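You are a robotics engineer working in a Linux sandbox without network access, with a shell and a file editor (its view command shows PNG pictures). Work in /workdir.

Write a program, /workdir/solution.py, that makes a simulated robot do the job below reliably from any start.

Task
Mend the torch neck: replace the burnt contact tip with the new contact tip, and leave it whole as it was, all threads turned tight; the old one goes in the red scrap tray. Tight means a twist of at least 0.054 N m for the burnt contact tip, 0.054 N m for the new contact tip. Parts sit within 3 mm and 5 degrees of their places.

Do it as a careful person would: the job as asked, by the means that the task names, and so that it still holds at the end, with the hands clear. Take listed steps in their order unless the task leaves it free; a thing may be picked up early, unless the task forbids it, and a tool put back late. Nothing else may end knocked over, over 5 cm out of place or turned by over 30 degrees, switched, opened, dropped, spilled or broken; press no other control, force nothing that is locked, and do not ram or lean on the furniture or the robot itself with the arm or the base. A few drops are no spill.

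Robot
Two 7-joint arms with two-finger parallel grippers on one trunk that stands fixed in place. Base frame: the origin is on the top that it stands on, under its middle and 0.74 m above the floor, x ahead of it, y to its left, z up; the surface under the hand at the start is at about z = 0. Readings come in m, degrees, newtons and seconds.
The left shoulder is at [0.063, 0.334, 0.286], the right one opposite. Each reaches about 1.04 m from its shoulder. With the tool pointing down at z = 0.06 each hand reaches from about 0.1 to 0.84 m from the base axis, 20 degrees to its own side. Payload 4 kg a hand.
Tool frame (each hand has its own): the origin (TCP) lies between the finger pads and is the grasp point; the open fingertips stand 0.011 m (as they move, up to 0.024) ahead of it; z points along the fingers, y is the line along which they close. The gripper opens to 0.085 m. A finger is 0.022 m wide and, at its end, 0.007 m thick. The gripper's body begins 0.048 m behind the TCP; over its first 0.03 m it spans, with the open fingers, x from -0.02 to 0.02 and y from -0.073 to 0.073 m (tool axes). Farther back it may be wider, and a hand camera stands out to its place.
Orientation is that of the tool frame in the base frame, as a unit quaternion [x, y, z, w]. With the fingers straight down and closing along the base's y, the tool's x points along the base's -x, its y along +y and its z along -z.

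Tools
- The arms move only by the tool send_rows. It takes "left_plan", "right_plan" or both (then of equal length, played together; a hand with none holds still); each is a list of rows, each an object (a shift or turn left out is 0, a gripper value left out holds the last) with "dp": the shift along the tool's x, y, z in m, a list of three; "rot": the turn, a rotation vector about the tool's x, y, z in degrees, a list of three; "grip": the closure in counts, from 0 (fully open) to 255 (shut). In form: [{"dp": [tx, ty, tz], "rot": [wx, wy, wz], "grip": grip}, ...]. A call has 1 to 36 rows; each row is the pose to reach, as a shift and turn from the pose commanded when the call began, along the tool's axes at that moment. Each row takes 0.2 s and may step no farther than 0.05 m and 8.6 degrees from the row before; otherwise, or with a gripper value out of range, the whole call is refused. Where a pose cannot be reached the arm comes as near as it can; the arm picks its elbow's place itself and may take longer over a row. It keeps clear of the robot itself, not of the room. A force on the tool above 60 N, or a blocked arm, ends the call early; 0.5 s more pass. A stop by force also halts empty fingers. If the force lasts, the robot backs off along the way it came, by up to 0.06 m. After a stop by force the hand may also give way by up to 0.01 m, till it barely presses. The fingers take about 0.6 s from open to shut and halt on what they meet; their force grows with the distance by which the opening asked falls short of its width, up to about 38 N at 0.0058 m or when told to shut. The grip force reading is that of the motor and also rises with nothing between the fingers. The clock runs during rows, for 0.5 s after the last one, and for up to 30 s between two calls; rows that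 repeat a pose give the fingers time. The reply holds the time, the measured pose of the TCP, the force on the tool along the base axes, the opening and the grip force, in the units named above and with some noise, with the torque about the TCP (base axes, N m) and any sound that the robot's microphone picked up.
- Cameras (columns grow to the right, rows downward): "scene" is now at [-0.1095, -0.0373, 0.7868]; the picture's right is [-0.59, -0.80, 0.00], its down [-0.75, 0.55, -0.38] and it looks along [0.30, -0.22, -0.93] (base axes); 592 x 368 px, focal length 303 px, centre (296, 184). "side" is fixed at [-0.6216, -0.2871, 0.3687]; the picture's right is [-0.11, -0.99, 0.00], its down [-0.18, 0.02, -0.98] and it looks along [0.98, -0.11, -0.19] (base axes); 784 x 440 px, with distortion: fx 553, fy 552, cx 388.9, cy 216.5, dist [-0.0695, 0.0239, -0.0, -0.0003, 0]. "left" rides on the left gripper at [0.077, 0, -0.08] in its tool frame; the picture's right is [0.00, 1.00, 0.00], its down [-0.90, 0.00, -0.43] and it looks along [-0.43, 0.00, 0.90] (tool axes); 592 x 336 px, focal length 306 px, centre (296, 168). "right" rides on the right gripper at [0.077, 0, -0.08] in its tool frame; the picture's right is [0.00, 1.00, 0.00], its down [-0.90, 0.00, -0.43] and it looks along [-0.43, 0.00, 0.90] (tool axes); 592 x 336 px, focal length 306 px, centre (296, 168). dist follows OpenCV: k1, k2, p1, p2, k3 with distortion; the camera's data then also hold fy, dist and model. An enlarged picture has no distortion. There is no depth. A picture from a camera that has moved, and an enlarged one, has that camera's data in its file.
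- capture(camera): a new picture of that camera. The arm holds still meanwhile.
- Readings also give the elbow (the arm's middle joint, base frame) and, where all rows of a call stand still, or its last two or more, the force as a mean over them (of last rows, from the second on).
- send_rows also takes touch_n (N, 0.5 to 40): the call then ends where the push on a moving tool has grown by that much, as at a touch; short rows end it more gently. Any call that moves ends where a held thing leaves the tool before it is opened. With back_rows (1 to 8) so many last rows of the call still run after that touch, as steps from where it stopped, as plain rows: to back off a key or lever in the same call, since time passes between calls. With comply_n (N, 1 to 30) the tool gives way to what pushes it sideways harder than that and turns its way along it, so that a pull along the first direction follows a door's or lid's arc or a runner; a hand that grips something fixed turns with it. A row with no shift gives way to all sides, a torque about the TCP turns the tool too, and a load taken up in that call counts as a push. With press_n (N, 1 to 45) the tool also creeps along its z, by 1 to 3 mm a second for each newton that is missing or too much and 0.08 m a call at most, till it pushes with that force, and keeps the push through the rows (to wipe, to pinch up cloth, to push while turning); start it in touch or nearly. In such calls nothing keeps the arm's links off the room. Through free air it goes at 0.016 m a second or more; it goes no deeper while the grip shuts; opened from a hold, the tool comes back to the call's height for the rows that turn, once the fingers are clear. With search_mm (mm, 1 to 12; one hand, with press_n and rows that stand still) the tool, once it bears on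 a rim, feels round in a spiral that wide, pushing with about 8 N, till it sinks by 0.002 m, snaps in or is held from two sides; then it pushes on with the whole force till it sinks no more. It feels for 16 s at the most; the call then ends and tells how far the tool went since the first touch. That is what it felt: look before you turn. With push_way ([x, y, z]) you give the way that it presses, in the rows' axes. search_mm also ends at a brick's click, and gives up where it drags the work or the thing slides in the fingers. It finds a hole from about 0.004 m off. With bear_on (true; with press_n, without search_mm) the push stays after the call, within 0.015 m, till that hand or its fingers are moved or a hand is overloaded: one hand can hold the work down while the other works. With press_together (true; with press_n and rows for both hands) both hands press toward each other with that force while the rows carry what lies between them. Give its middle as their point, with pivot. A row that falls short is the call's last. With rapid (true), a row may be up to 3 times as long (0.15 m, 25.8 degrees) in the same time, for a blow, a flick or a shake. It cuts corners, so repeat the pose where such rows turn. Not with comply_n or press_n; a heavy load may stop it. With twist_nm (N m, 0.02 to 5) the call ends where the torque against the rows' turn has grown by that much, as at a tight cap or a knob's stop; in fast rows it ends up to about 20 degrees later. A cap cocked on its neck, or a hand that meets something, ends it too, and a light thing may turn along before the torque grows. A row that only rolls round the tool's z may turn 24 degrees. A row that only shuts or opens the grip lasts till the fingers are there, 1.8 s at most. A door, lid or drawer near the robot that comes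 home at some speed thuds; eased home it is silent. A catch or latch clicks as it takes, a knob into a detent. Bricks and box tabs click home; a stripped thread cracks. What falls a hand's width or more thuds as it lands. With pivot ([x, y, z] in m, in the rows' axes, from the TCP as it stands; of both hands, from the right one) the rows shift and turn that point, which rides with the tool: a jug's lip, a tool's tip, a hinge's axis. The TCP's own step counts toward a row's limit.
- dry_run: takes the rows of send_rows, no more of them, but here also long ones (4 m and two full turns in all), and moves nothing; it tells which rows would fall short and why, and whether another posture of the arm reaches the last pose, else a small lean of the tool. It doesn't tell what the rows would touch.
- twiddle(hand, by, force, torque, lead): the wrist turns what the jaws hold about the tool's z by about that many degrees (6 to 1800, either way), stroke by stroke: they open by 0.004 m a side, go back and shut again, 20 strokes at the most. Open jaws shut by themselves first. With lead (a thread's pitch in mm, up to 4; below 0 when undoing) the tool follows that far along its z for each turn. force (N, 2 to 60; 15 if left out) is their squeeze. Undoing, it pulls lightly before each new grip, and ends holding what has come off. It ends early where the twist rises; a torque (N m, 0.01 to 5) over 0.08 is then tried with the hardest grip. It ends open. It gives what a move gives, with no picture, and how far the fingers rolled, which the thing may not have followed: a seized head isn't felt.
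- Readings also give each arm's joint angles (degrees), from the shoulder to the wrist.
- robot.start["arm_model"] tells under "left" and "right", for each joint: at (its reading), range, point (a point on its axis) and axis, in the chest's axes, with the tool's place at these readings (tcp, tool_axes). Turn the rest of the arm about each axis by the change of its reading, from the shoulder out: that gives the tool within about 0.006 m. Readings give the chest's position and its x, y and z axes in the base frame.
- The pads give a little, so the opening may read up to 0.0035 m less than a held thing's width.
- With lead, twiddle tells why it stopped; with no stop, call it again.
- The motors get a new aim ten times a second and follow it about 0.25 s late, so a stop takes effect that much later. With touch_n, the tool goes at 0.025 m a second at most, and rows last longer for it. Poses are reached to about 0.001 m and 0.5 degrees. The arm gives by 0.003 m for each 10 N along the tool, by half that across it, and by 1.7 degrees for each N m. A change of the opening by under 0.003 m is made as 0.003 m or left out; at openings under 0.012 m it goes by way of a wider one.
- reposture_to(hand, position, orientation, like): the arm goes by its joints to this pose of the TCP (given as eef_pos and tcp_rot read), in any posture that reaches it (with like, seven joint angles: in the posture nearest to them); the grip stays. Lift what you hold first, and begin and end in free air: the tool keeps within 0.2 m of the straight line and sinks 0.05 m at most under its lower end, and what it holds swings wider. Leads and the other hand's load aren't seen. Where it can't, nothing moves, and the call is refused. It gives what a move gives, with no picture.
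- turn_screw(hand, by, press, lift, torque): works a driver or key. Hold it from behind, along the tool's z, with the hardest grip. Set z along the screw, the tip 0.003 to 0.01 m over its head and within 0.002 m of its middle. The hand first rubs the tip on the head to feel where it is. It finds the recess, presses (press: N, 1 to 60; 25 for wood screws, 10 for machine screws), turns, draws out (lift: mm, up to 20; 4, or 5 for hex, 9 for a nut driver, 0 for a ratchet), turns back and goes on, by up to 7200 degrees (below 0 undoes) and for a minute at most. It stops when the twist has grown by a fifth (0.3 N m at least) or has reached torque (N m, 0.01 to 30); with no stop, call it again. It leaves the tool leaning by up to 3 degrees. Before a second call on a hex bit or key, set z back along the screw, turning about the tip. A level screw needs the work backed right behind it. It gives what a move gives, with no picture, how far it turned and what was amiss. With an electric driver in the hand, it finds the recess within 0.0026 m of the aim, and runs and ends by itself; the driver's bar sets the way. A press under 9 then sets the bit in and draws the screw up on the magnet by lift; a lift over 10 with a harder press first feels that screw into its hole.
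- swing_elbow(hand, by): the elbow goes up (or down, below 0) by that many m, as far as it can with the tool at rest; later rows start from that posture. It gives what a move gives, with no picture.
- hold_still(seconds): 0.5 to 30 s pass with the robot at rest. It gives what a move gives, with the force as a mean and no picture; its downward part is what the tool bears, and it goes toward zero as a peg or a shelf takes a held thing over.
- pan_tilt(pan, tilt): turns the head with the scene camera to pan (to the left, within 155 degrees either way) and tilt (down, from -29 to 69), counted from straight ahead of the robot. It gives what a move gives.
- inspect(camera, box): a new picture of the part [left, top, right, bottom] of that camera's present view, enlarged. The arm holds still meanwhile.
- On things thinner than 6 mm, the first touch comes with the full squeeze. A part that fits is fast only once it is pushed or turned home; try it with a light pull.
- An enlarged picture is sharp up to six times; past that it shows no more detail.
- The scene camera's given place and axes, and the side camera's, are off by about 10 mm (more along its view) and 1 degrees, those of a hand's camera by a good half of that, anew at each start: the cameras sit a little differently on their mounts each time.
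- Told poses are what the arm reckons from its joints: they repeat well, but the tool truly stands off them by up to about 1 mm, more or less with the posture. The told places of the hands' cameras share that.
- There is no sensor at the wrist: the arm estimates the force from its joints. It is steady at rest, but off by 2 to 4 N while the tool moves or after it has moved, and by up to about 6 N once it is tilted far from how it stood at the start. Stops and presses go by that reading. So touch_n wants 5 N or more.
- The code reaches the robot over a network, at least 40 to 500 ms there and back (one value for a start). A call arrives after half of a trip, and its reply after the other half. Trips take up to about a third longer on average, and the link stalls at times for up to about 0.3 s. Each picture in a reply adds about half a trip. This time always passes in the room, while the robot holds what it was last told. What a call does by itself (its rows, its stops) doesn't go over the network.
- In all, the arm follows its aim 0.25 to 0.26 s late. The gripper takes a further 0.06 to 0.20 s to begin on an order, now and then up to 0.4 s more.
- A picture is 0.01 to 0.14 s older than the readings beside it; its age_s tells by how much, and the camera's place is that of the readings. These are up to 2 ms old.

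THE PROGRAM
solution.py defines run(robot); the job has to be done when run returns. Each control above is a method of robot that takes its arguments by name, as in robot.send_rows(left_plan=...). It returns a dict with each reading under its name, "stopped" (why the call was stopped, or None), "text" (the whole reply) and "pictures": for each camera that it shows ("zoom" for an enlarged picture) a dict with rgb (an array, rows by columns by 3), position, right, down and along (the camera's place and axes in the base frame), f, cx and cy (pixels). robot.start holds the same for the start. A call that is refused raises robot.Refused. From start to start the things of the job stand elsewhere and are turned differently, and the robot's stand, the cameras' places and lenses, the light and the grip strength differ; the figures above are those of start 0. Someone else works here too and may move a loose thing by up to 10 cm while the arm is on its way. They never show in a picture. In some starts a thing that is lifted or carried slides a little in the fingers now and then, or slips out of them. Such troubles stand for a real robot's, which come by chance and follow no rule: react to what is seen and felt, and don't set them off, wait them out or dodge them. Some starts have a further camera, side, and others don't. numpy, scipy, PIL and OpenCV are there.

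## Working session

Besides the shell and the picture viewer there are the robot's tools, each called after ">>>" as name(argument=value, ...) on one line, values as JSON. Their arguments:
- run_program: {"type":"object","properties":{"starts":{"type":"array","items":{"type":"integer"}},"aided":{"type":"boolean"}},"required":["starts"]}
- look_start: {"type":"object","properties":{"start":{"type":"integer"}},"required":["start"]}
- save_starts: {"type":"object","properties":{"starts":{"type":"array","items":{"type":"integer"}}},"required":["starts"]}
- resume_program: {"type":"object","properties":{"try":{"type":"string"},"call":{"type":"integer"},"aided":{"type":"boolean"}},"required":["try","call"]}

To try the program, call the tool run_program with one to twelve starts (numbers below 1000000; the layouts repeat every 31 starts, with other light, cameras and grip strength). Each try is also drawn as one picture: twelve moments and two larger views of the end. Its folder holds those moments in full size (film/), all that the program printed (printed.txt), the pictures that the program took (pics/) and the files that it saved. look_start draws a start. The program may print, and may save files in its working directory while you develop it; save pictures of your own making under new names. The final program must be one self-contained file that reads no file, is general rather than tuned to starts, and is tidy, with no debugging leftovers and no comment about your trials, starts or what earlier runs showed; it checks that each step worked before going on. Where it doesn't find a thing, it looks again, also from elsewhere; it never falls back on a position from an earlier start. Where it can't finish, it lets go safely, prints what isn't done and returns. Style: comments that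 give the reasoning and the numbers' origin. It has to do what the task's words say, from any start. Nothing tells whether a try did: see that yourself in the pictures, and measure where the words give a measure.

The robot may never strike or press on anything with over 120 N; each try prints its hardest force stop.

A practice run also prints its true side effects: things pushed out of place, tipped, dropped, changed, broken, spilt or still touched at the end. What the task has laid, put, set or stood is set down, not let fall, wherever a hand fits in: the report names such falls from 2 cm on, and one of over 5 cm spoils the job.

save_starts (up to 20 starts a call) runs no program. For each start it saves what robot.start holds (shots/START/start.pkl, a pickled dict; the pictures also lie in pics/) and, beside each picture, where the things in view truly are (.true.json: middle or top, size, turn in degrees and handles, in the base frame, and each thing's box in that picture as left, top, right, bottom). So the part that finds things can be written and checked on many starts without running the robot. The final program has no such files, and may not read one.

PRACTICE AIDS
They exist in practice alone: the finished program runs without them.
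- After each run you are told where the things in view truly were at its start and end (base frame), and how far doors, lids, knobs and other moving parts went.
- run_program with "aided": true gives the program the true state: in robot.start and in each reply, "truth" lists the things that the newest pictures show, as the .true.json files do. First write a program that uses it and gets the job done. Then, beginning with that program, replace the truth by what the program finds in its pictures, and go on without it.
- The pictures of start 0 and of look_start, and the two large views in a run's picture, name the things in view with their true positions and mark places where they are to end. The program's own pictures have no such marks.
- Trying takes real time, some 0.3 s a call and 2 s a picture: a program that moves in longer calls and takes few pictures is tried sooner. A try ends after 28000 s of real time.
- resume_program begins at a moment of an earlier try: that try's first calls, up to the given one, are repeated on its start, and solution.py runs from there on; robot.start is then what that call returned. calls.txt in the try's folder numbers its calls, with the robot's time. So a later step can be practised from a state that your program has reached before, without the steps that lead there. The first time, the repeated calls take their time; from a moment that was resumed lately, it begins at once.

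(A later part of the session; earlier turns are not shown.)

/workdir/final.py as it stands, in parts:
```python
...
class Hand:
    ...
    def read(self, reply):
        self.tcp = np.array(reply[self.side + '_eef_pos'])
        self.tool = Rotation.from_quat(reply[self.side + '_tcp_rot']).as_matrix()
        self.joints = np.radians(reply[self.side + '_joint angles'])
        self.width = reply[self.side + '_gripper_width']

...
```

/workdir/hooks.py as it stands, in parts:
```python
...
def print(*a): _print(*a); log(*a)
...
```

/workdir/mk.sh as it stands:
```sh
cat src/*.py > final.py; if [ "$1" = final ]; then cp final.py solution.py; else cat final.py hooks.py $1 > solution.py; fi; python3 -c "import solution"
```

```bash
cd /workdir; cat src/i_scout.py; cat hooks.py
```

```text
# ---------------------------------------------------------------- looking round

class Scout:
    """Keeps what is known of the bench up to date, with the head's camera and the working hand's."""

    def __init__(self, robot):
        self.robot, self.bench, self.hand = robot, Bench(), None
        self.chains = {side: Chain(robot.start, side) for side in ('left', 'right')}
        self.scene_tint = None
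        self.sightings = {}     # the close-ups of each part where it now is

    # ---- the workplace

    def arm_solids(self, side, reply):
        return self.chains[side].solids(np.radians(reply[side + '_joint angles']), reply[side + '_gripper_width'])

    def scene_view(self, picture, reply):
        if self.scene_tint is None:
            self.scene_tint = bench_tint(picture)
        view = View(picture, self.scene_tint)
        arms = self.arm_solids('left', reply) + self.arm_solids('right', reply)
        view.screens = [solid.grown(0.006) for solid in POLE + arms]
        return view

    def scene_views(self, pan, around=None):
        """The head's picture with this pan, and an enlarged one round a point.

        The head's camera is off by up to 3 cm, and differently with each pan; the clamp shows by how much."""
        reply = self.robot.pan_tilt(pan=float(np.clip(pan, -150, 150)), tilt=68)
        views = [self.scene_view(self.robot.capture(camera='scene')['pictures']['scene'], reply)]
        if around is not None:
            zoom = self.robot.inspect(camera='scene', box=views[0].window(around, 0.24))
            views.append(self.scene_view(zoom['pictures']['zoom'], reply))
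        clamp = self.bench.clamp
        if clamp is not None:
            seen, score = search(views, clamp_template, pose_grid(clamp, 0.056, 0.008, clamp[2:]), 0.008, 2)
            for view in views if score > 0.25 else ():
                view.position += (clamp - seen) * [1, 1, 0]
        return views

    def survey(self):
        bench, start = self.bench, self.robot.start
        clamp = find_clamp([self.scene_view(start['pictures']['scene'], start)])
        for pan in (0, -50, 50, -100, 100):
            if clamp is None:
                clamp = find_clamp(self.scene_views(pan))
        if clamp is None:
            raise Setback("didn't find the torch neck in its clamp")

        # An arm can't point down within 0.25 m of its own shoulder, so the farther one works.
        side, idle = ('left', 'right') if clamp[1] < 0 else ('right', 'left')
        self.hand = Hand(self.robot, side, bench)
        bench.robot = POLE + HEAD + self.arm_solids(idle, self.park(idle))
        pan = pan_toward(clamp)
        ahead = self.scene_views(pan, clamp * [1, 1, 0])
        closer = find_clamp(ahead)
        bench.clamp = clamp if closer is None else closer
        views = self.scene_views(pan + 70) + self.scene_views(pan - 70) + ahead
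        bench.leaflet, bench.tray = find_leaflet(views[:3], bench.clamp), find_tray(views)
        bench.wall_off(self.arm_solids(side, start))
        bench.parts[NOZZLE] = NOZZLE.standing(bench.clamp, NOZZLE_SEAT)
        bench.overviews = views

    def park(self, side):
        """Turns the idle arm out to its own side, upper arm upright, so that it is slim and out of the way."""
        joints = [-90, 8, 0, 97, 0, 75, self.robot.start[side + '_joint angles'][6]]
        tcp, tool, _, _ = self.chains[side].forward(np.radians(joints))
        try:
            return self.robot.reposture_to(hand=side, position=list(tcp[0]), like=joints,
                                           orientation=list(Rotation.from_matrix(tool[0]).as_quat()))
        except self.robot.Refused:
            return self.robot.hold_still(seconds=0.5)

    def calibrate(self):
        """Measures the clamp and the hand camera's mount together, then the things round the clamp."""
        bench, hand = self.bench, self.hand
        torch, overviews, close_ups = bench.clamp * [1, 1, 0], [], []
        # A little toward its own shoulder, the open hand has more room beside the idle arm.
        foot = torch + 0.03 * level(bearing(hand.chain.shoulder - torch))
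        tool, span = hand.begin_turn(foot + 0.29 * UP, foot + 0.29 * UP, FULL_OPENING, (130, -130, 90, -90, 60, -60))
        for share, height in ((0, 0.29), (0.5, 0.21), (1, 0.29)):
            if share:
                hand.go(foot + height * UP, turn(UP, share * span) @ tool)
            overviews.append(hand.overview(calibrated=False))
            close_ups.append(hand.close_up(torch + 0.06 * UP, 0.095, calibrated=False))
        near = pose_grid(bench.clamp, 0.024, 0.008, bench.clamp[2] + np.array([-5, 0, 5]))
        error, clamp, support = fit_camera_and_clamp(close_ups, search(close_ups, clamp_template, near, 0.008, 5)[0])
        if support < 0.6:
            raise Setback("couldn't measure the clamp")
        hand.camera_error = error

        shift = (clamp - bench.clamp) * [1, 1, 0]
        for view in bench.overviews:
            view.position += shift
        overviews = [view.remounted(error) for view in overviews]
        bench.clamp, bench.overviews = clamp, bench.overviews + overviews
        bench.parts = {part: part.standing(clamp, part.seat) for part in (NOZZLE, OLD_TIP)}
        bench.holder, bench.tray = find_holder(overviews), find_tray(bench.overviews)
        if bench.leaflet is not None:
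            near = pose_grid(bench.leaflet + shift, 0.02, 0.01, bench.leaflet[2] + np.arange(-6, 7, 3))
            bench.leaflet = search(bench.overviews, leaflet_template, near, 0.01, 3)[0]
        bench.map_spots(hand.chain.column)

    # ---- loose things

    def look_round(self, hints, centre, reach):
        """Yields places with the hand camera's picture of each: the hints first, then the bench round the centre."""
        bench = self.bench

        def places():
            yield from hints
            unseen = bench.spots
            while len(unseen):
                spot = unseen[np.argmin(np.abs(np.linalg.norm(unseen - centre, axis=1) - 0.12))]
                unseen = unseen[np.linalg.norm(unseen - spot, axis=1) > 0.7 * reach]
                yield spot

        for spot in itertools.islice(places(), 16):
            try:
                self.hand.look_at(spot, reach)
            except NoWay:
                continue
            overview = self.hand.overview()
            if bench.holder is None:
                bench.holder = find_holder([overview])
            tray = find_tray([overview])    # it is loose, and may have been moved
            if tray is not None and overview.shows(place(rectangle(*TRAY_HALF, 0, 0.02), tray)).mean() > 0.7:
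                bench.tray = tray
            yield spot, overview

    def locate_tray(self, last=None):
        centre = (self.bench.clamp if last is None else last) * [1, 1, 0]
        for _, overview in self.look_round([] if last is None else [centre], centre, 0.3):
            self.bench.tray = find_tray([overview])
            if self.bench.tray is not None:
                return
        raise Setback("didn't find the scrap tray")

    def candidates(self, part, views):
        """Points where these views show a patch that could be the part, and that no known thing accounts for."""
        bench, points = self.bench, []
        others = bench.standing_screens() + [solid.grown(0.004) for other, pose in bench.parts.items()
                                             if other is not part for solid in other.solids_at(pose)]
        for view, look in itertools.product(views, part.marks):
            if look == 'pale':
                view = view.over_bench(bench.board(0.008))
            for point in view.blobs(look, 0.6 * part.width, 1.2e-4, 2.5 * part.width * part.length):
                point = bench.landing(view, point, 0.6 * part.width)
                if bench.bears(point) and not hidden(point, view.position, others):
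                    points.append(point)
        return distinct(points, 0.025)

    def close_up(self, part, point):
        view = self.hand.close_up(point, 0.75 * part.length)
        view.screens += self.bench.standing_screens()
        return view

    def locate(self, part):
        """Finds a part: where it last was, then wherever a picture hints at it, then all round."""
        bench, tried = self.bench, []
        last = bench.forget(part)
        if last is not None and bench.over_neck(last) and self.rise_on_neck(part, last) is not None:
            return
        centre = (bench.clamp if last is None else last[0]) * [1, 1, 0]

        def hints():
            if last is None:
                yield from self.candidates(part, bench.overviews[::-1])[:3]
            yield centre
            yield from self.candidates(part, self.scene_views(pan_toward(centre), centre))[:3]

        for spot, overview in self.look_round(hints(), centre, 0.22):
            points = [point for point in self.candidates(part, [overview])
                      if sum(np.linalg.norm(point - other) < 0.02 for other in tried) < 2]
            for point in by_distance(points, spot)[:2]:
                tried.append(point)
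                if not overview.shows(point + ring(0.6 * part.length, 0.0)).all():
                    with contextlib.suppress(NoWay):
                        self.hand.look_at(point, 0.22, [overview])
                        overview = self.hand.overview()
                        point = by_distance(self.candidates(part, [overview]) or [point], point)[0]
                view = self.close_up(part, point)
                pose = recognise(view, part, point, bench)
                if pose is not None:
                    bench.parts[part], self.sightings[part] = pose, [view]
                    return
        raise Setback(f"didn't find the {part.name}")

    def look_again(self, part):
        """Measures a part anew from where the hand is, if that shows it. It must still be about where it was."""
        pose = self.bench.parts[part]
        view = self.close_up(part, pose[0])
        if view.shows(pose[0] + np.vstack(part.silhouette(pose)[1]) @ any_frame(pose[1]).T).mean() < 0.3:
            return
        lean = 0.1 if upright(pose) else 4
        alone, support = fit_part([view], part, pose, (0.003, 0.003, 0.001), lean)
        # Against things of its own colour it has little outline, so the right colour counts too.
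        enough = 0.2 if colour_share(view, part, alone) > 0.7 else 0.38
        if support < enough or np.linalg.norm(alone[0] - pose[0]) > 0.006:
            self.bench.forget(part)
            raise Setback(f'the {part.name} is no longer where it was')
        if upright(pose) or np.linalg.norm(alone[0] - pose[0]) > 0.003 or angle_between(alone[1], pose[1]) > 6:
            self.sightings[part], self.bench.parts[part] = [view], alone
        else:
            self.sightings[part].append(view)
            self.bench.parts[part] = fit_part(self.sightings[part], part, alone, 0.002, lean, (0.002, 0.001, 0.0006))[0]

    def rise_on_neck(self, part, last):
        """How far above its seat a part stands on the neck, as seen from above; None if it isn't there."""
        bench, hand = self.bench, self.hand
        seat = part.standing(bench.clamp, part.seat)
        expected = np.clip(last[0][2] - seat[0][2], 0, 0.02)
        bench.parts[part] = part.standing(bench.clamp, part.seat + expected)
        hand.set_opening(top_hold(part).opening)
        turns = best_turns(hand.chain, bench.solids(), top_hold(part), (seat[0] + (part.length + expected) * UP, UP))
        hand.go_to_one(((tcp, tool, None) for tcp, tool in hand.ranked(turns)[::2]), 'look at the neck')
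        view = hand.close_up(seat[0] + part.length / 3 * UP, 0.035)
        pose, support = best_fit(fit_part([view], part, (seat[0] + rise * UP, UP), (0.0004, 0.0004, 0.004), 0.1)
                                 for rise in (0, 0.006, 0.012, 0.018))
        if support < 0.55 and part is NOZZLE:
            # Loose, it lolls by up to 6 degrees, which moves its mouth by 8 mm. The jaws will set it straight.
            pose = part.standing(bench.clamp, NOZZLE_LOOSE)
            support = max(fit_part([view], part, (pose[0] + aside, UP), 0.002, 0.1)[1] for aside in ring(0.006, 0, n=8))
        if support < 0.55:
            bench.forget(part)
            return None
        rise = pose[0][2] - seat[0][2]
        bench.parts[part] = part.standing(bench.clamp, part.seat + rise)
        return rise

    def tray_holds(self, part):
        """Whether a patch of the part's size shows against the tray's red floor."""
        self.hand.look_at(self.bench.tray * [1, 1, 0], 0.22)
        patches = self.hand.overview().blobs('not red', 0.01, 6e-5, 2.5 * part.width * part.length)
        return any(self.bench.in_tray(patch) for patch in patches)

    def is_bare(self, spot):
        """Whether the hand's camera sees nothing but wood round this spot."""
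        points = spot + np.vstack([ring(radius, 0.004, n=16) for radius in (0.007, 0.014, 0.021)])
        votes, _ = self.hand.overview().votes('wood', points, 1)
        return np.mean(votes < -0.3) < 0.12

    def measure_hold(self):
        """Where the held tip really sits in the fingers. Its shank mirrors them, so a fit may be weak though it
        is right; only a clearly better one elsewhere shows that the tip has slid or swung."""
        hand = self.hand
        middle, axis = hand.part_pose()
        view = hand.close_up(middle, 0.032)
        pose, support = fit_part([view], hand.part, (middle, axis), 0.002, 4)
        if support < 0.65:
            guesses = [(middle + slid * way, turn(hand.tool[:, 1], swung) @ axis)
                       for way in (-axis, hand.tool[:, 2]) for slid in (0, 0.005, 0.01) for swung in (0, -15, 15)]
            other, better = best_fit(fit_part([view], hand.part, guess, 0.004, 10) for guess in guesses)
            pose, support = (other, better) if better > support + 0.2 else (pose, support)
        if support > 0.55:
            axes = frame(pose[1], (hand.tool @ hand.hold.tool.T)[:, 0])
            hand.hold = dataclasses.replace(hand.hold, tcp=(hand.tcp - pose[0]) @ axes, tool=axes.T @ hand.tool)

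    def neck_offset(self):
        """How far to the side the neck's top seems from here. The held tip is seen with the same errors, so
        they cancel. Along the line of sight one picture tells too little."""
        expected = NECK_RING.standing(self.bench.clamp, NECK_RING.seat)
        view = self.hand.close_up(expected[0], 0.012)
        view.screens += self.hand.part.solids_at(self.hand.part_pose())
        pose, support = fit_part([view], NECK_RING, expected, 0.002, 0.1, (0.003, 0.0015, 0.0008, 0.0005))
        aside = unit(np.cross(UP, expected[0] - view.position))
        return aside * ((pose[0] - expected[0]) @ aside) * (support > 0.5)


# ======================= dev hooks
import re, time as _time, traceback as _tb, pickle as _pk
np.set_printoptions(precision=4, suppress=True, linewidth=220)
_log = open('log.txt', 'w'); _print = print
def log(*a): _print(*a, file=_log, flush=True)
def print(*a): _print(*a); log(*a)
def to_course(tcp, tool):
    hinge = np.cross(-UP, tool[:, 2])
    lean = hinge / (np.linalg.norm(hinge) + 1e-12) * np.arccos(np.clip(-tool[2, 2], -1, 1))
    return np.array([*tcp, *lean[:2], np.radians(bearing(Rotation.from_rotvec(-lean).apply(tool[:, 0])))])
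class _Spy:
    def __init__(s, robot):
        s.robot, s.start, s.Refused, s.truth, s.n, s.t = robot, robot.start, robot.Refused, {}, 0, 0; s.refused = 0
        s.truth.update({t['name']: t for t in robot.start.get('truth', [])})
    def __getattr__(s, name):
        def call(**kw):
            try: r = getattr(s.robot, name)(**kw)
            except s.Refused as e: log('  REFUSED', name, str(e)[:100], np.round(kw.get('position', 0), 3), np.round(kw.get('like', 0))); s.refused += 1; raise
            s.n += 1; s.t = r.get('time_s', s.t)
            s.truth.update({t['name']: t for t in r.get('truth', [])})
            extra = [l.replace("(left hand): the force on the tool changed by as much as was asked; the commanded pose now lies on the row's line, as far along as the tool got", 'TOUCH')
                     for l in r['text'].split('\n') if not l.startswith(('left_', 'right_', 'chest', 'head', 'time_s', 'left joints allow', 'right joints allow'))]
            opts = {k: v for k, v in kw.items() if not k.endswith('_plan') and k not in ('hand', 'lead', 'push_way')}
            if name in ('send_rows', 'twiddle', 'swing_elbow', 'reposture_to'):
                R = Rotation.from_quat(r['left_tcp_rot']).as_matrix(); c = to_course(np.array(r['left_eef_pos']), R)
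                log(f"  [{s.n}] {s.t:.0f}s {name[:5]}", len(kw.get('left_plan', [])), opts if opts and name != 'reposture_to' else '', c[:3], np.degrees(c[3:]).round(1), 'w', r['left_gripper_width'], 'F', r['left_ft_force'], 'q', np.round(r['left_joint angles']).astype(int), *extra)
                odd = [e for e in extra if not any(k in e for k in ('TOUCH', 'fingers rolled', 'strokes', 'heard: pop', 'heard: snap', 'come off', 'rose to'))]
                if odd: print(f'![{s.n}]', *[o[:140] for o in odd])
            elif name == 'dry_run':
                if 'every row' not in r['text']: log(f"  [{s.n}] dry", re.sub(r'row [\d, ]+', '', ' '.join(extra))[:260])
            elif name in ('capture', 'inspect'): log(f"  [{s.n}] {name}", kw['camera'])
            elif extra: log(f'  [{s.n}] {name}', *extra)
            return r
        return call
_TRUE = {'new contact tip': 'new contact tip', 'burnt contact tip': 'burnt contact tip', 'nozzle': 'torch nozzle'}
def _wrap(cls, name):
    f = getattr(cls, name)
    def g(self, *a, **k):
        t0 = _time.process_time()
        if name != 'go': log('>', name, *[x.name for x in a if isinstance(x, Part)])
        try: r = f(self, *a, **k)
        except ValueError: log(_tb.format_exc()); raise
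        if name == 'turn_tip': _notes.append('turn ' + r.split('stopped:')[-1].strip()[:22] if 'stopped' in r else 'turn NOSTOP')
        if name == 'rise_on_neck': _notes.append(f'rise {a[0].name[:3]} {r if r is None else round(r * 1e3, 1)}')
        if name == 'neck_offset': _notes.append(f'neck {(r * 1e3).round(1)}')
        if name == 'lay_out': _notes.append('laid')
        if name == 'calibrate': log('   bench', *[(k, getattr(self.bench, k)) for k in ('clamp', 'leaflet', 'holder', 'tray')], len(self.bench.spots))
        if name == 'calibrate' and _spy.truth:
            T, b = _spy.truth, self.bench
            if 'leaflet' in T:
                L = T['leaflet']; true = np.array([*(np.array(L['centre']) - .0965 * level(L['yaw'] + 90))[:2], L['yaw']])
                _notes.append('leaf None' if b.leaflet is None else f'leaf {((b.leaflet - true)[:2] * 1e3).round()} {(b.leaflet[2] - true[2] + 180) % 360 - 180:.1f}')
            if 'scrap' in T: _notes.append('tray None' if b.tray is None else f"tray {((b.tray[:2] - T['scrap']['top'][:2]) * 1e3).round()}")
            _notes.append('holder None' if b.holder is None else f'holder {((b.holder[:2] - place(np.array([.16, .02, 0]), [*T["torch nozzle"]["centre"][:2], T["torch nozzle"]["yaw"]])[:2]) * 1e3).round()}')
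        if _time.process_time() - t0 > 1.5 and name in ('go', 'look_at', 'nozzle_spots', 'pick_up') or r is False or name in ('rise_on_neck', 'neck_offset', 'is_bare'):
            log('<', name, round(_time.process_time() - t0, 1), r if isinstance(r, (bool, float, np.bool_, np.ndarray)) else '')
        return r
    setattr(cls, name, g)
_notes = []
for _c in (Job, Scout):
    for _n in [n for n in vars(_c) if callable(getattr(_c, n)) and n not in ('__init__', 'arm_solids', 'scene_view', 'candidates', 'look_round', 'close_up', 'find', 'neck_holds', 'attempt', 'do', 'resting_poses')]: _wrap(_c, _n)
_wrap(Hand, 'go'); _wrap(Hand, 'look_at')
_fit_part = fit_part
def fit_part(views, part, pose, shift, lean, *a):
    r = _fit_part(views, part, pose, shift, lean, *a)
    if lean != 10:
        T = _spy.truth.get(_TRUE.get(part.name), {})
        log('   fit', part.name[:6], len(views), r[0][0], 'tilt', round(angle_between(r[0][1], UP), 1), 'to', round(bearing(r[0][1])), 'sup', round(r[1], 2), 'moved', ((r[0][0] - pose[0]) * 1e3).round(1), 'TRUE', T.get('centre'), T.get('tilt'))
    return r
_calibrate = fit_camera_and_clamp
def fit_camera_and_clamp(*a):
    r = _calibrate(*a); log('   cal', r[0][:3] * 1e3, np.degrees(r[0][3:]), r[1], r[2]); return r
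_views = []
_view = Hand.view
def _v(self, picture, calibrated):
    v = _view(self, picture, calibrated)
    _views.append(dict(n=_spy.n, picture={k: (cv2.imencode('.png', x)[1] if k == 'rgb' else x) for k, x in picture.items()}, tcp=self.tcp, width=self.width, error=self.camera_error, tint=self.tint, truth=dict(_spy.truth)))
    return v
Hand.view = _v
_run = run
def run(robot):
    global _spy
    _spy = _Spy(robot)
    try: _run(_spy)
    except Exception: print(_tb.format_exc()[-700:])
    _pk.dump(_views, open('views.pkl', 'wb'))
    print('END', _spy.t, 's', _spy.n, 'calls', _spy.refused, 'refused; cpu', round(_time.process_time()), '|', *_notes)
```

```bash
cd /workdir; cat src/j_job.py
```

```text
# ---------------------------------------------------------------- the job

class Job:
    """Each step begins from what is known at the time, so that it can be begun again after a setback."""

    def __init__(self, robot):
        self.robot, self.scout = robot, Scout(robot)
        self.bench = self.scout.bench
        self.staged = []    # poses in which a part was laid out before
        # How the hand was turned when it drew a part off the neck and when it stood it on the bench.
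        # Doing both alike on the way back leaves the part turned as it was.
        self.drawn_with, self.stood_with = {}, {}
        self.neck_bare = False      # whether the burnt tip is out
        self.loose_rise = None      # how high the new tip seemed to stand before it was screwed in

    @property
    def hand(self):
        return self.scout.hand

    def find(self, part):
        """The part's pose, after a search if it has moved or was dropped."""
        if part not in self.bench.parts:
            self.scout.locate(part)
        return self.bench.parts[part]

    # ---- taking things

    def take(self, part, grips):
        """Shuts the jaws on a part with the first of these grips (tcp, tool, hold) that the arm can reach.
        Returns the way back out."""
        bench, hand = self.bench, self.hand
        if not grips:
            raise Setback(f'found no room to grip the {part.name}')
        before = bench.parts[part]
        length = 0.04 + part.length / 2 * upright(before)
        hand.set_opening(grips[0][2].opening)
        hover, tool, tcp, hold = hand.go_to_one(
            ((tcp + hand.way_out(tcp, tool, hold.opening, length, part), tool, tcp, hold) for tcp, tool, hold in grips),
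            f'take the {part.name}')
        hand.set_opening(hold.opening)

        if not bench.over_neck(before):
            # Someone may have moved it while the arm was on its way.
            self.scout.look_again(part)
        after = bench.parts[part]
        swing = np.eye(3) if upright(before) else turn(UP, bearing(after[1]) - bearing(before[1]))
        back, tcp, tool = swing @ (hover - tcp), after[0] + swing @ (tcp - before[0]), swing @ tool
        hand.slide(tcp + back * (1 - 0.02 / length), tool, step=0.005)
        if hand.feel(tcp, 8) > 0.003 or not hand.grasp(part, hold):
            hand.slide(hover)
            bench.forget(part)
            raise Setback(f'missed the {part.name}')
        return back

    def take_upright(self, part):
        hand, hold, stood = self.hand, top_hold(part), self.stood_with.pop(part, None)
        turns = best_turns(hand.chain, self.bench.solids(part, NEW_TIP, OLD_TIP, NECK), hold, (self.find(part)[0], UP))
        self.take(part, [(tcp, tool, hold) for tcp, tool in hand.ranked(turns, like=stood)[::2]])
        if stood is not None:
            self.drawn_with[part] = self.drawn_with[part] @ stood.T @ hand.tool

    def pick_up(self, part, *kinds):
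        """Lifts a part off the bench: with the first kind of holds that there is room for, else any way that works."""
        bench, hand, scout = self.bench, self.hand, self.scout
        pose = self.find(part)
        if upright(pose):
            self.take_upright(part)
            hand.slide(hand.tcp + 0.015 * UP)
            return
        if bench.gap_at(pose[0], part) < 0.05:
            # In a tight place a second view, from another side, pins it down better.
            hand.look_at(pose[0], 0.2, scout.sightings[part])
            scout.look_again(part)
        pose, solids = bench.parts[part], bench.solids(part)

        def grips():
            for holds in kinds:
                yield sorted(((gap - 0.001 * rank - 0.03 * abs(tool[2, 1]), tcp, tool, hold) for rank, hold in enumerate(holds)
                              for gap, tcp, tool in best_turns(hand.chain, solids + [BENCH.grown(-0.002)], hold, pose, 0.012)
                              if gap > 0.005), key=lambda grip: -grip[0])[:4]
            yield sorted(free_grips(hand.chain, [BENCH] + solids, part, pose),
                         key=lambda grip: 0.002 * hand.efforts([grip[1]], [grip[2]])[0] - grip[0])

        for choice in filter(None, grips()):
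            with contextlib.suppress(NoWay):
                back = self.take(part, [grip[1:] for grip in choice])
                hand.slide(hand.tcp + 0.7 * back)
                return
        raise NoWay(f'found no way to grip the {part.name}')

    def neck_holds(self, part, goal):
        """The slanted holds with which the hand has room to stand this part upright on the neck."""
        solids = self.bench.solids(NEW_TIP, OLD_TIP, NOZZLE, NECK)
        holds = slanted_holds(part)
        gaps = [min(best_turns(self.hand.chain, solids, hold, goal)[0][0], 0.012) for hold in holds]
        return [hold for hold, gap in zip(holds, gaps) if gap > max(gaps) - 0.002]

    def bring_to_neck(self, part, goal, height):
        """Brings a part upright to this height over its goal. A lying one is taken with the fingers aslant; where
        there is no room for that, it is first laid out in the open, if need be by way of a steeper hold."""
        bench, hand = self.bench, self.hand
        kinds = self.neck_holds(part, goal), slanted_holds(part, (74, 82, 90, 98))
        for _ in range(4):
            if hand.part is None:
                self.pick_up(part, *kinds)
            if hand.hold.slant < 66 and hand.hold.width == part.width:
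                if part is NEW_TIP:
                    self.scout.measure_hold()
                turns = best_turns(hand.chain, bench.solids(NEW_TIP, NECK), hand.hold, goal)
                turns = hand.ranked(turns, 0.004, 0.018, self.drawn_with.get(part))
                with contextlib.suppress(NoWay):
                    hand.go_to_one(((tcp + height * UP, tool, tcp) for tcp, tool in turns[::2]), 'the neck')
                    return
            try:
                self.lay_out(part, kinds[0])
            except NoWay:
                self.lay_out(part, kinds[1])
        raise Setback(f"couldn't get the right grip on the {part.name}")

    # ---- setting things down

    def lower(self, tcp, tool):
        """Lowers the held part by feel and lets go. It may have slid out by 2 cm, and so touch down early."""
        hand, part = self.hand, self.hand.part
        hand.slide(tcp + 0.028 * UP, tool)
        if hand.feel(tcp - 0.005 * UP) > 0.029:
            raise Setback(f'something is in the way of the {part.name}')
        hand.release()
        hand.withdraw(0.075 if part is NOZZLE else 0.05, part)

    def set_down(self, options):
        """Sets the held part on the bench at the first of these tool poses that the arm can reach."""
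        bench, hand, part = self.bench, self.hand, self.hand.part
        _, tool, tcp = hand.go_to_one(((tcp + 0.04 * UP, tool, tcp) for tcp, tool in options), f'put down the {part.name}')
        spot = hand.part_pose()[0] * [1, 1, 0]
        if not self.scout.is_bare(spot):
            bench.spots = bench.spots[np.linalg.norm(bench.spots - spot, axis=1) > 0.05]
            raise Setback(f'something lies where the {part.name} was to go')
        self.lower(tcp, tool)

    def resting_poses(self, spot, leans):
        """Tool poses that rest the held part on this spot; the hand leans where the arm needs it to."""
        hand = self.hand
        leans = [np.eye(3)] + [turn(level(way), lean) for lean in leans for way in range(0, 360, 30)]
        tools = np.array([lean @ pointing_down(yaw) for lean in leans for yaw in range(0, 360, 30)])
        body = np.vstack(hand.skins()[-len(hand.part.solids):]) @ tools.transpose(0, 2, 1)
        tcps = spot - body.mean(1) * [1, 1, 0] - np.outer(body[..., 2].min(1), UP)
        gaps = room(hand.chain, self.bench.solids(), tcps + 0.002 * UP, tools, [hand.hold.opening])
        return hand.ranked(zip(gaps, tcps, tools))[::3]

    def put_aside(self):
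        part, spots = self.hand.part, by_distance(self.bench.open_spots(0.04), self.hand.tcp)
        self.set_down(pose for spot in distinct(spots, 0.04) for pose in self.resting_poses(spot, ())[:2])
        self.bench.forget(part)

    def lay_out(self, part, holds):
        """Lays the held part on the open bench so that one of these holds can take it.

        It may be rolled about its axis, and, where the hand has no room otherwise, touch down with one end first."""
        bench, hand = self.bench, self.hand
        solids, body = bench.solids() + [BENCH.grown(-0.002)], np.vstack([solid.skin(0.004) for solid in part.solids])
        tilts, spins = (grid.ravel() for grid in np.meshgrid([0, 10, 20, 30], range(-48, 49, 4)))

        def options():
            for pose in itertools.islice(staging_poses(hand.chain, bench, part, holds, hand.tcp, self.staged), 60):
                frames = frame(pose[1], UP) @ Rotation.from_euler('YZ', np.column_stack([-tilts, spins]), degrees=True).as_matrix()
                middles = pose[0] * [1, 1, 0] - np.outer((frames[:, 2] @ body.T).min(1), UP)
                tcp, tool = hand.hold.at(middles, frames)
                gaps = room(hand.chain, solids, tcp, tool, [hand.hold.opening])
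                i = np.argmax(np.where(gaps > 0.006, 2000 * gaps - tilts - 40 * np.abs(tool[:, 2, 1]) - 10 * tool[:, 2, 2], -np.inf))
                if gaps[i] > 0.006:
                    self.staged.append(pose)
                    yield tcp[i], tool[i]
        self.set_down(options())
        bench.forget(part)

    def nozzle_spots(self):
        """Where the nozzle can stand: near the torch, but clear of all that the hand has yet to do there."""
        bench, goal = self.bench, NEW_TIP.standing(self.bench.clamp, TIP_LOOSE)
        busy = [goal[0], bench.parts.get(NEW_TIP, goal)[0]]
        staging = staging_poses(self.hand.chain, bench, NEW_TIP, self.neck_holds(NEW_TIP, goal), busy[-1])
        for middle, axis in itertools.islice(staging, 1):
            busy += [middle, middle + 0.05 * axis]
        spots = bench.open_spots(0.035, NOZZLE)
        worth = -np.linalg.norm(spots[:, :2] - bench.clamp[:2], axis=1) - 0.3 * hidden(spots, goal[0], bench.board())
        for point in busy:
            worth += 3 * np.minimum(np.linalg.norm(spots[:, :2] - point[:2], axis=1), 0.11)
        return distinct(spots[np.argsort(-worth)], 0.025)

    # ---- the threads

    def turn_tip(self, part, way, most, **how):
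        """Turns a tip in the neck (way 1 tightens, -1 undoes) till the robot tells why it stopped, or by `most`
        degrees, and returns what it told. Each call spans little, or it would swing the camera all round."""
        hand, hold = self.hand, top_hold(part)
        point = np.append(self.bench.clamp[:2], self.bench.parts[part][0][2] + hold.tcp[2])
        hand.set_opening(hold.opening)
        tool, span = hand.begin_turn(point + 0.045 * UP, point, 0.022, -way * np.array([150, 120, 90, 60]), part)
        if hand.feel(point, 8) > 0.003:
            raise Setback(f'the jaws met something on their way to the {part.name}')
        for turned in range(0, most, abs(span)):
            if turned:
                hand.slide(np.append(point[:2], hand.tcp[2]), tool)
            hand.note(self.robot.twiddle(hand=hand.side, by=-int(span), lead=way * PITCH_MM, **how))
            if 'stopped' in hand.told:
                break
        return hand.told

    def unscrew(self, part):
        """The thread is 5 mm long, or three and a half turns. A light pull shows whether the tip is free."""
        hand = self.hand
        self.turn_tip(part, -1, 1350, force=40)
        if not hand.grasp(part, top_hold(part)):
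            self.bench.forget(part)
            raise Setback(f'missed the {part.name}')
        if hand.feel(hand.tcp + 0.012 * UP, 8) > 0.003:
            hand.release()
            raise Setback(f"the {part.name} didn't come off")
        hand.slide(hand.tcp + 0.013 * UP, step=0.005)

    def upright_at(self, middle):
        """The tool's pose that stands the held part upright there, with the hand turned as it now is."""
        hand = self.hand
        return hand.hold.at(middle, frame(UP, (hand.tool @ hand.hold.tool.T)[:, 0]))

    def insert(self):
        """Stands the new tip in the neck's bore. Its pilot has 1.2 mm of play there, and on the rim it stands 3 mm higher."""
        hand, scout = self.hand, self.scout
        goal = NEW_TIP.standing(self.bench.clamp, TIP_LOOSE)[0]
        self.bring_to_neck(NEW_TIP, (goal, UP), 0.03)
        for height in (0.018, 0.008):
            scout.measure_hold()
            if angle_between(hand.part_pose()[1], UP) > 8:
                raise Setback('the new tip has swung round in the fingers')
            tcp, tool = self.upright_at(goal + (scout.neck_offset() if height < 0.01 else 0))
            hand.slide(tcp + height * UP, tool, step=0.003)
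        hand.feel(tcp - 0.003 * UP, 5)
        if hand.tcp[2] > tcp[2] + 0.0007:
            hand.feel_in()
        if hand.tcp[2] > tcp[2] + 0.0017:
            hand.slide(tcp + 0.02 * UP)
            raise Setback("the new tip didn't find the bore")
        hand.release()
        hand.slide(hand.tcp + 0.04 * UP)

    # ---- the steps

    def get_ready(self):
        """The new tip and the tray are found before anything is taken apart."""
        self.find(NEW_TIP)
        if self.bench.tray is None:
            self.scout.locate_tray()

    def take_off_nozzle(self):
        bench, hand = self.bench, self.hand
        if hand.part is None and not bench.over_neck(self.find(NOZZLE)):
            return
        spots = self.nozzle_spots()
        if hand.part is None:
            self.take_upright(NOZZLE)
            self.drawn_with[NOZZLE] = hand.tool
            # It leaves its seat at about 8 N. It must then clear the tip even if it has slid by 2 cm.
            hand.slide(hand.tcp + 0.012 * UP, step=0.004)
            hand.slide(hand.tcp + (TIP_SEAT + OLD_TIP.length - NOZZLE_SEAT + 0.016) * UP)
        self.set_down(option for least in (0.012, 0.006) for spot in spots for option in hand.ranked(
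            best_turns(hand.chain, bench.solids(), hand.hold, NOZZLE.standing(spot)), least)[:3:2])
        self.stood_with[NOZZLE], bench.parts[NOZZLE] = hand.tool, NOZZLE.standing(bench.parts[NOZZLE][0])
        self.scout.look_again(NOZZLE)

    def scrap_old_tip(self):
        bench, hand, scout = self.bench, self.hand, self.scout
        if hand.part is None:
            pose = self.find(OLD_TIP)
            self.neck_bare = not bench.over_neck(pose)
            try:
                # Even one that fell into the tray is taken up and laid down properly, if the fingers have room.
                (self.pick_up if self.neck_bare else self.unscrew)(OLD_TIP)
            except NoWay:
                if bench.tray is not None and bench.in_tray(pose[0]):
                    return
                raise
            self.neck_bare = True
        expected = bench.tray
        options = self.resting_poses(np.append(expected[:2], TRAY_FLOOR), (12, 24, 36, 48))
        _, tool, tcp = hand.go_to_one(((tcp + 0.06 * UP, tool, tcp) for tcp, tool in options), 'the scrap tray')
        seen = find_tray([hand.overview()])
        if seen is None:
            scout.locate_tray(expected)
        else:
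            bench.tray = seen
        if seen is None or np.linalg.norm(seen[:2] - expected[:2]) > 0.015:
            raise Setback("the scrap tray isn't where it was")
        self.lower(tcp + (seen - expected) * [1, 1, 0], tool)
        if not scout.tray_holds(OLD_TIP):
            bench.forget(OLD_TIP)
            raise Setback("the burnt tip doesn't show in the tray")

    def fit_new_tip(self):
        bench, hand, scout = self.bench, self.hand, self.scout
        if hand.part is None:
            scout.locate(NEW_TIP)
        if hand.part or not bench.over_neck(bench.parts[NEW_TIP]):
            self.insert()
            self.loose_rise = scout.rise_on_neck(NEW_TIP, bench.parts[NEW_TIP])
            if self.loose_rise is None:
                raise Setback("the new tip doesn't stand in the neck")
        # 0.1 N m is nearly twice what counts as tight, and a little short of where the pads slip.
        text = self.turn_tip(NEW_TIP, 1, 1500, force=20, torque=0.1)
        hand.withdraw(0.045, NEW_TIP)
        rise = scout.rise_on_neck(NEW_TIP, bench.parts[NEW_TIP])
        if rise is None or 'rose to the torque' not in text:
            raise Setback("the new tip didn't come tight")
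        # Seen from above, a height may be 3 mm off, but alike in both looks. So having sunk counts as well.
        thread = TIP_LOOSE - TIP_SEAT
        if rise > thread / 2 and (self.loose_rise or thread) - rise < thread / 2:
            self.unscrew(NEW_TIP)
            raise Setback('the new tip jammed above its seat')

    def refit_nozzle(self):
        bench, hand = self.bench, self.hand
        seat = NOZZLE.standing(bench.clamp, NOZZLE_SEAT)
        if hand.part or not bench.over_neck(self.find(NOZZLE)):
            self.bring_to_neck(NOZZLE, seat, TIP_SEAT + NEW_TIP.length - NOZZLE_SEAT + 0.028)
            tcp, tool = self.upright_at(seat[0])
            hand.slide(tcp + 0.09 * UP, tool, step=0.005)
            if hand.feel(tcp, 8) > 0.025:
                # It has caught on the tip's collar or on the diffuser.
                hand.feel_in()
                if hand.feel(np.append(hand.tcp[:2], tcp[2]), 8) > 0.025:
                    hand.slide(tcp + 0.1 * UP)
                    self.put_aside()    # to take it with a fresh grip
                    raise Setback("the nozzle didn't go over the diffuser")
            if hand.hold.slant > 20:
                hand.release()
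                hand.withdraw(0.075, NOZZLE)
        if hand.part is None:
            self.take_upright(NOZZLE)
        # The push fit snaps home at about 15 N.
        hand.slide(hand.tcp - 0.03 * UP, step=0.0015, touch_n=25)
        snapped = 'snap' in hand.told
        hand.release()
        hand.withdraw(0.075, NOZZLE)
        rise = self.scout.rise_on_neck(NOZZLE, bench.parts[NOZZLE])
        if rise is None or rise > (0.0035 if snapped else 0.002):
            raise Setback("the nozzle isn't home")

    # ---- seeing it through

    def back_off(self):
        """After a setback, empty jaws let go of whatever they have shut on, and the hand gets some room."""
        hand = self.hand
        if hand is None:
            return
        hand.rest()
        if hand.part is None and hand.width < 0.04:
            hand.set_opening(max(hand.width + 0.008, 0.026))
        if clearance([BENCH] + self.bench.solids(), hand.skins(), hand.tcp[None], hand.tool[None], 0.02)[0] < 0.01:
            hand.withdraw(0.045)

    def attempt(self, step, tries=6):
        """Whether a step worked in the end. A picture with nothing usable in it can make a fit's algebra fail."""
        for again in range(tries):
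            try:
                if again:
                    self.back_off()
                step()
                return True
            except (Setback, self.robot.Refused, ValueError) as trouble:
                print('Setback:', trouble)
        return False

    def stand_clear(self):
        """Sets down what the hand may still hold, and lifts it clear of the work."""
        hand = self.hand
        if hand.part:
            self.put_aside()
        hand.go(np.append(hand.tcp[:2], max(hand.tcp[2], 0.27)), hand.tool)

    def do(self):
        steps = [(self.scout.survey, 'find the torch'),
                 (self.scout.calibrate, 'measure the torch'),
                 (self.get_ready, 'find the new tip and the scrap tray'),
                 (self.take_off_nozzle, 'take off the nozzle'),
                 (self.scrap_old_tip, 'put the burnt tip in the scrap tray'),
                 (self.fit_new_tip, 'screw the new tip in tight'),
                 (self.refit_nozzle, 'put the nozzle back on')]
        undone = []
        for i, (step, name) in enumerate(steps):
            if self.attempt(step):
                continue
            undone.append(name)
            # A burnt tip that is out, but not in the tray, doesn't keep the torch from being put together.
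            if not (step == self.scrap_old_tip and self.neck_bare and self.attempt(self.stand_clear, 3)):
                undone += [name for _, name in steps[i + 1:]]
                break
        if self.hand:
            self.attempt(self.stand_clear, 3)
        print('Not done: ' + '; '.join(undone) if undone else 'The torch neck is mended.')


def run(robot):
    Job(robot).do()
```

```bash
cd /workdir; cp -r src src_bak48; sh mk.sh final; awk 'length > 120 {print FILENAME":"FNR": "length}' src/*.py; python3 -m pyflakes final.py 2>&1 | head; python3 - <<'E'
import ast,re,collections
s=open('final.py').read()
t=ast.parse(s)
names=set()
for n in ast.walk(t):
    if isinstance(n,(ast.FunctionDef,ast.ClassDef)): names.add(n.name)
for n in t.body:
    if isinstance(n,ast.Assign):
        for x in ast.walk(n):
            if isinstance(x,ast.Name) and isinstance(x.ctx,ast.Store): names.add(x.id)
for n in ast.walk(t):
    if isinstance(n,ast.Attribute) and isinstance(n.ctx,ast.Store): names.add(n.attr)
for n in sorted(names):
    c=len(re.findall(r'\b'+n+r'\b',s))
    if c<2: print('unused',n)
for look in re.findall(r"^            '([a-z ]+)': lambda",s,re.M):
    print(look, s.count("'"+look+"'")-1, s.count("'not "+look+"'"), end=' | ')
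E
```

```text
src/c_view.py:118: 124
src/d_find.py:41: 122
src/d_find.py:51: 130
src/d_find.py:52: 131
src/e_arm.py:47: 122
src/e_arm.py:142: 126
src/e_arm.py:145: 121
src/f_hold.py:39: 121
src/f_hold.py:102: 133
src/f_hold.py:105: 123
src/g_bench.py:48: 124
src/h_hand.py:91: 124
src/j_job.py:80: 127
src/j_job.py:81: 125
src/j_job.py:136: 123
src/j_job.py:168: 131
src/j_job.py:172: 133
src/j_job.py:229: 126
python3.13: No module named pyflakes
wood 7 3 | teal 3 0 | red 3 2 | near teal 1 0 | copper 1 0 | red over green 1 0 | green over blue 1 0 | off grey 1 0 | burnt 1 0 | sooty 2 0 | short of red 1 0 | black 4 0 | pale 2 0 | colourless 1 0 | bright 1 0 | dim 3 0 | 
```

```bash
cd /workdir; cat runs/048_start178/printed.txt | cut -c1-400 | head -30; grep -n -B12 -A6 "no longer" runs/048_start178/log.txt | cut -c1-220
```

```text
Setback: the new contact tip is no longer where it was
The torch neck is mended.
END 617.7 s 261 calls 0 refused; cpu 28 | leaf [-10.  -8.] -2.0 tray [ -1. -12.] holder [-2. -1.] turn NOSTOP laid neck [ 0.   0.3 -0. ] rise new 4.3 turn the twist at the wrist rise new 1.2 rise noz 0.1
143-  [118] 290s repos 0  [ 0.1068 -0.1122  0.091 ] [  0.   35.9 149.9] w 0.026 F [-0.1, -0.2, -0.2] q [ 53  46 -16  95 -25  58 161]
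144-> look_again new contact tip
145-  [120] inspect left
146-   fit new co 1 [ 0.0314 -0.105   0.0107] tilt 81.0 to -114 sup 0.89 moved [-0.2 -0.3 -0. ] TRUE [0.031, -0.105, 0.011] 81
147-   fit new co 2 [ 0.0315 -0.1048  0.011 ] tilt 80.7 to -114 sup 0.95 moved [0.2 0.2 0.3] TRUE [0.031, -0.105, 0.011] 81
148-> take new contact tip
149-  [121] 295s repos 0  [ 0.1147 -0.1173  0.1053] [ -1.1  33.3 171. ] w 0.026 F [-1.5, 2.4, -0.8] q [ 53  44 -16  95 -24  58 139]
150-  [122] 298s repos 0  [ 0.0822 -0.1521  0.0915] [  -6.7   21.8 -131.2] w 0.026 F [1.8, 2.8, 0.2] q [ 69  39  -5 101 -29  44  79]
151-  [123] 300s repos 0  [ 0.0508 -0.1051  0.0697] [  -1.7   19.1 -115. ] w 0.026 F [1.0, 1.2, 0.3] q [ 78  38   0 108 -30  42  61]
152-> look_again new contact tip
153-  [126] inspect left
154-   fit new co 1 [ 0.0315 -0.1048  0.011 ] tilt 80.7 to -114 sup 0.0 moved [0. 0. 0.] TRUE [0.092, -0.042, 0.008] 98
155:Setback: the new contact tip is no longer where it was
156-> back_off
157-  [128] 304s send_ 1  [ 0.0509 -0.1053  0.0697] [  -1.7   19.1 -115.1] w 0.034 F [1.0, 1.1, 0.2] q [ 78  38   0 108 -30  42  61]
158-> fit_new_tip
159-> locate new contact tip
160-> look_at
161-  [129] 306s repos 0  [ 0.0789 -0.1005  0.1196] [   0.    18.2 -150.1] w 0.034 F [-0.2, 1.9, 0.1] q [ 73  33  -2 103 -21  51  90]
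```

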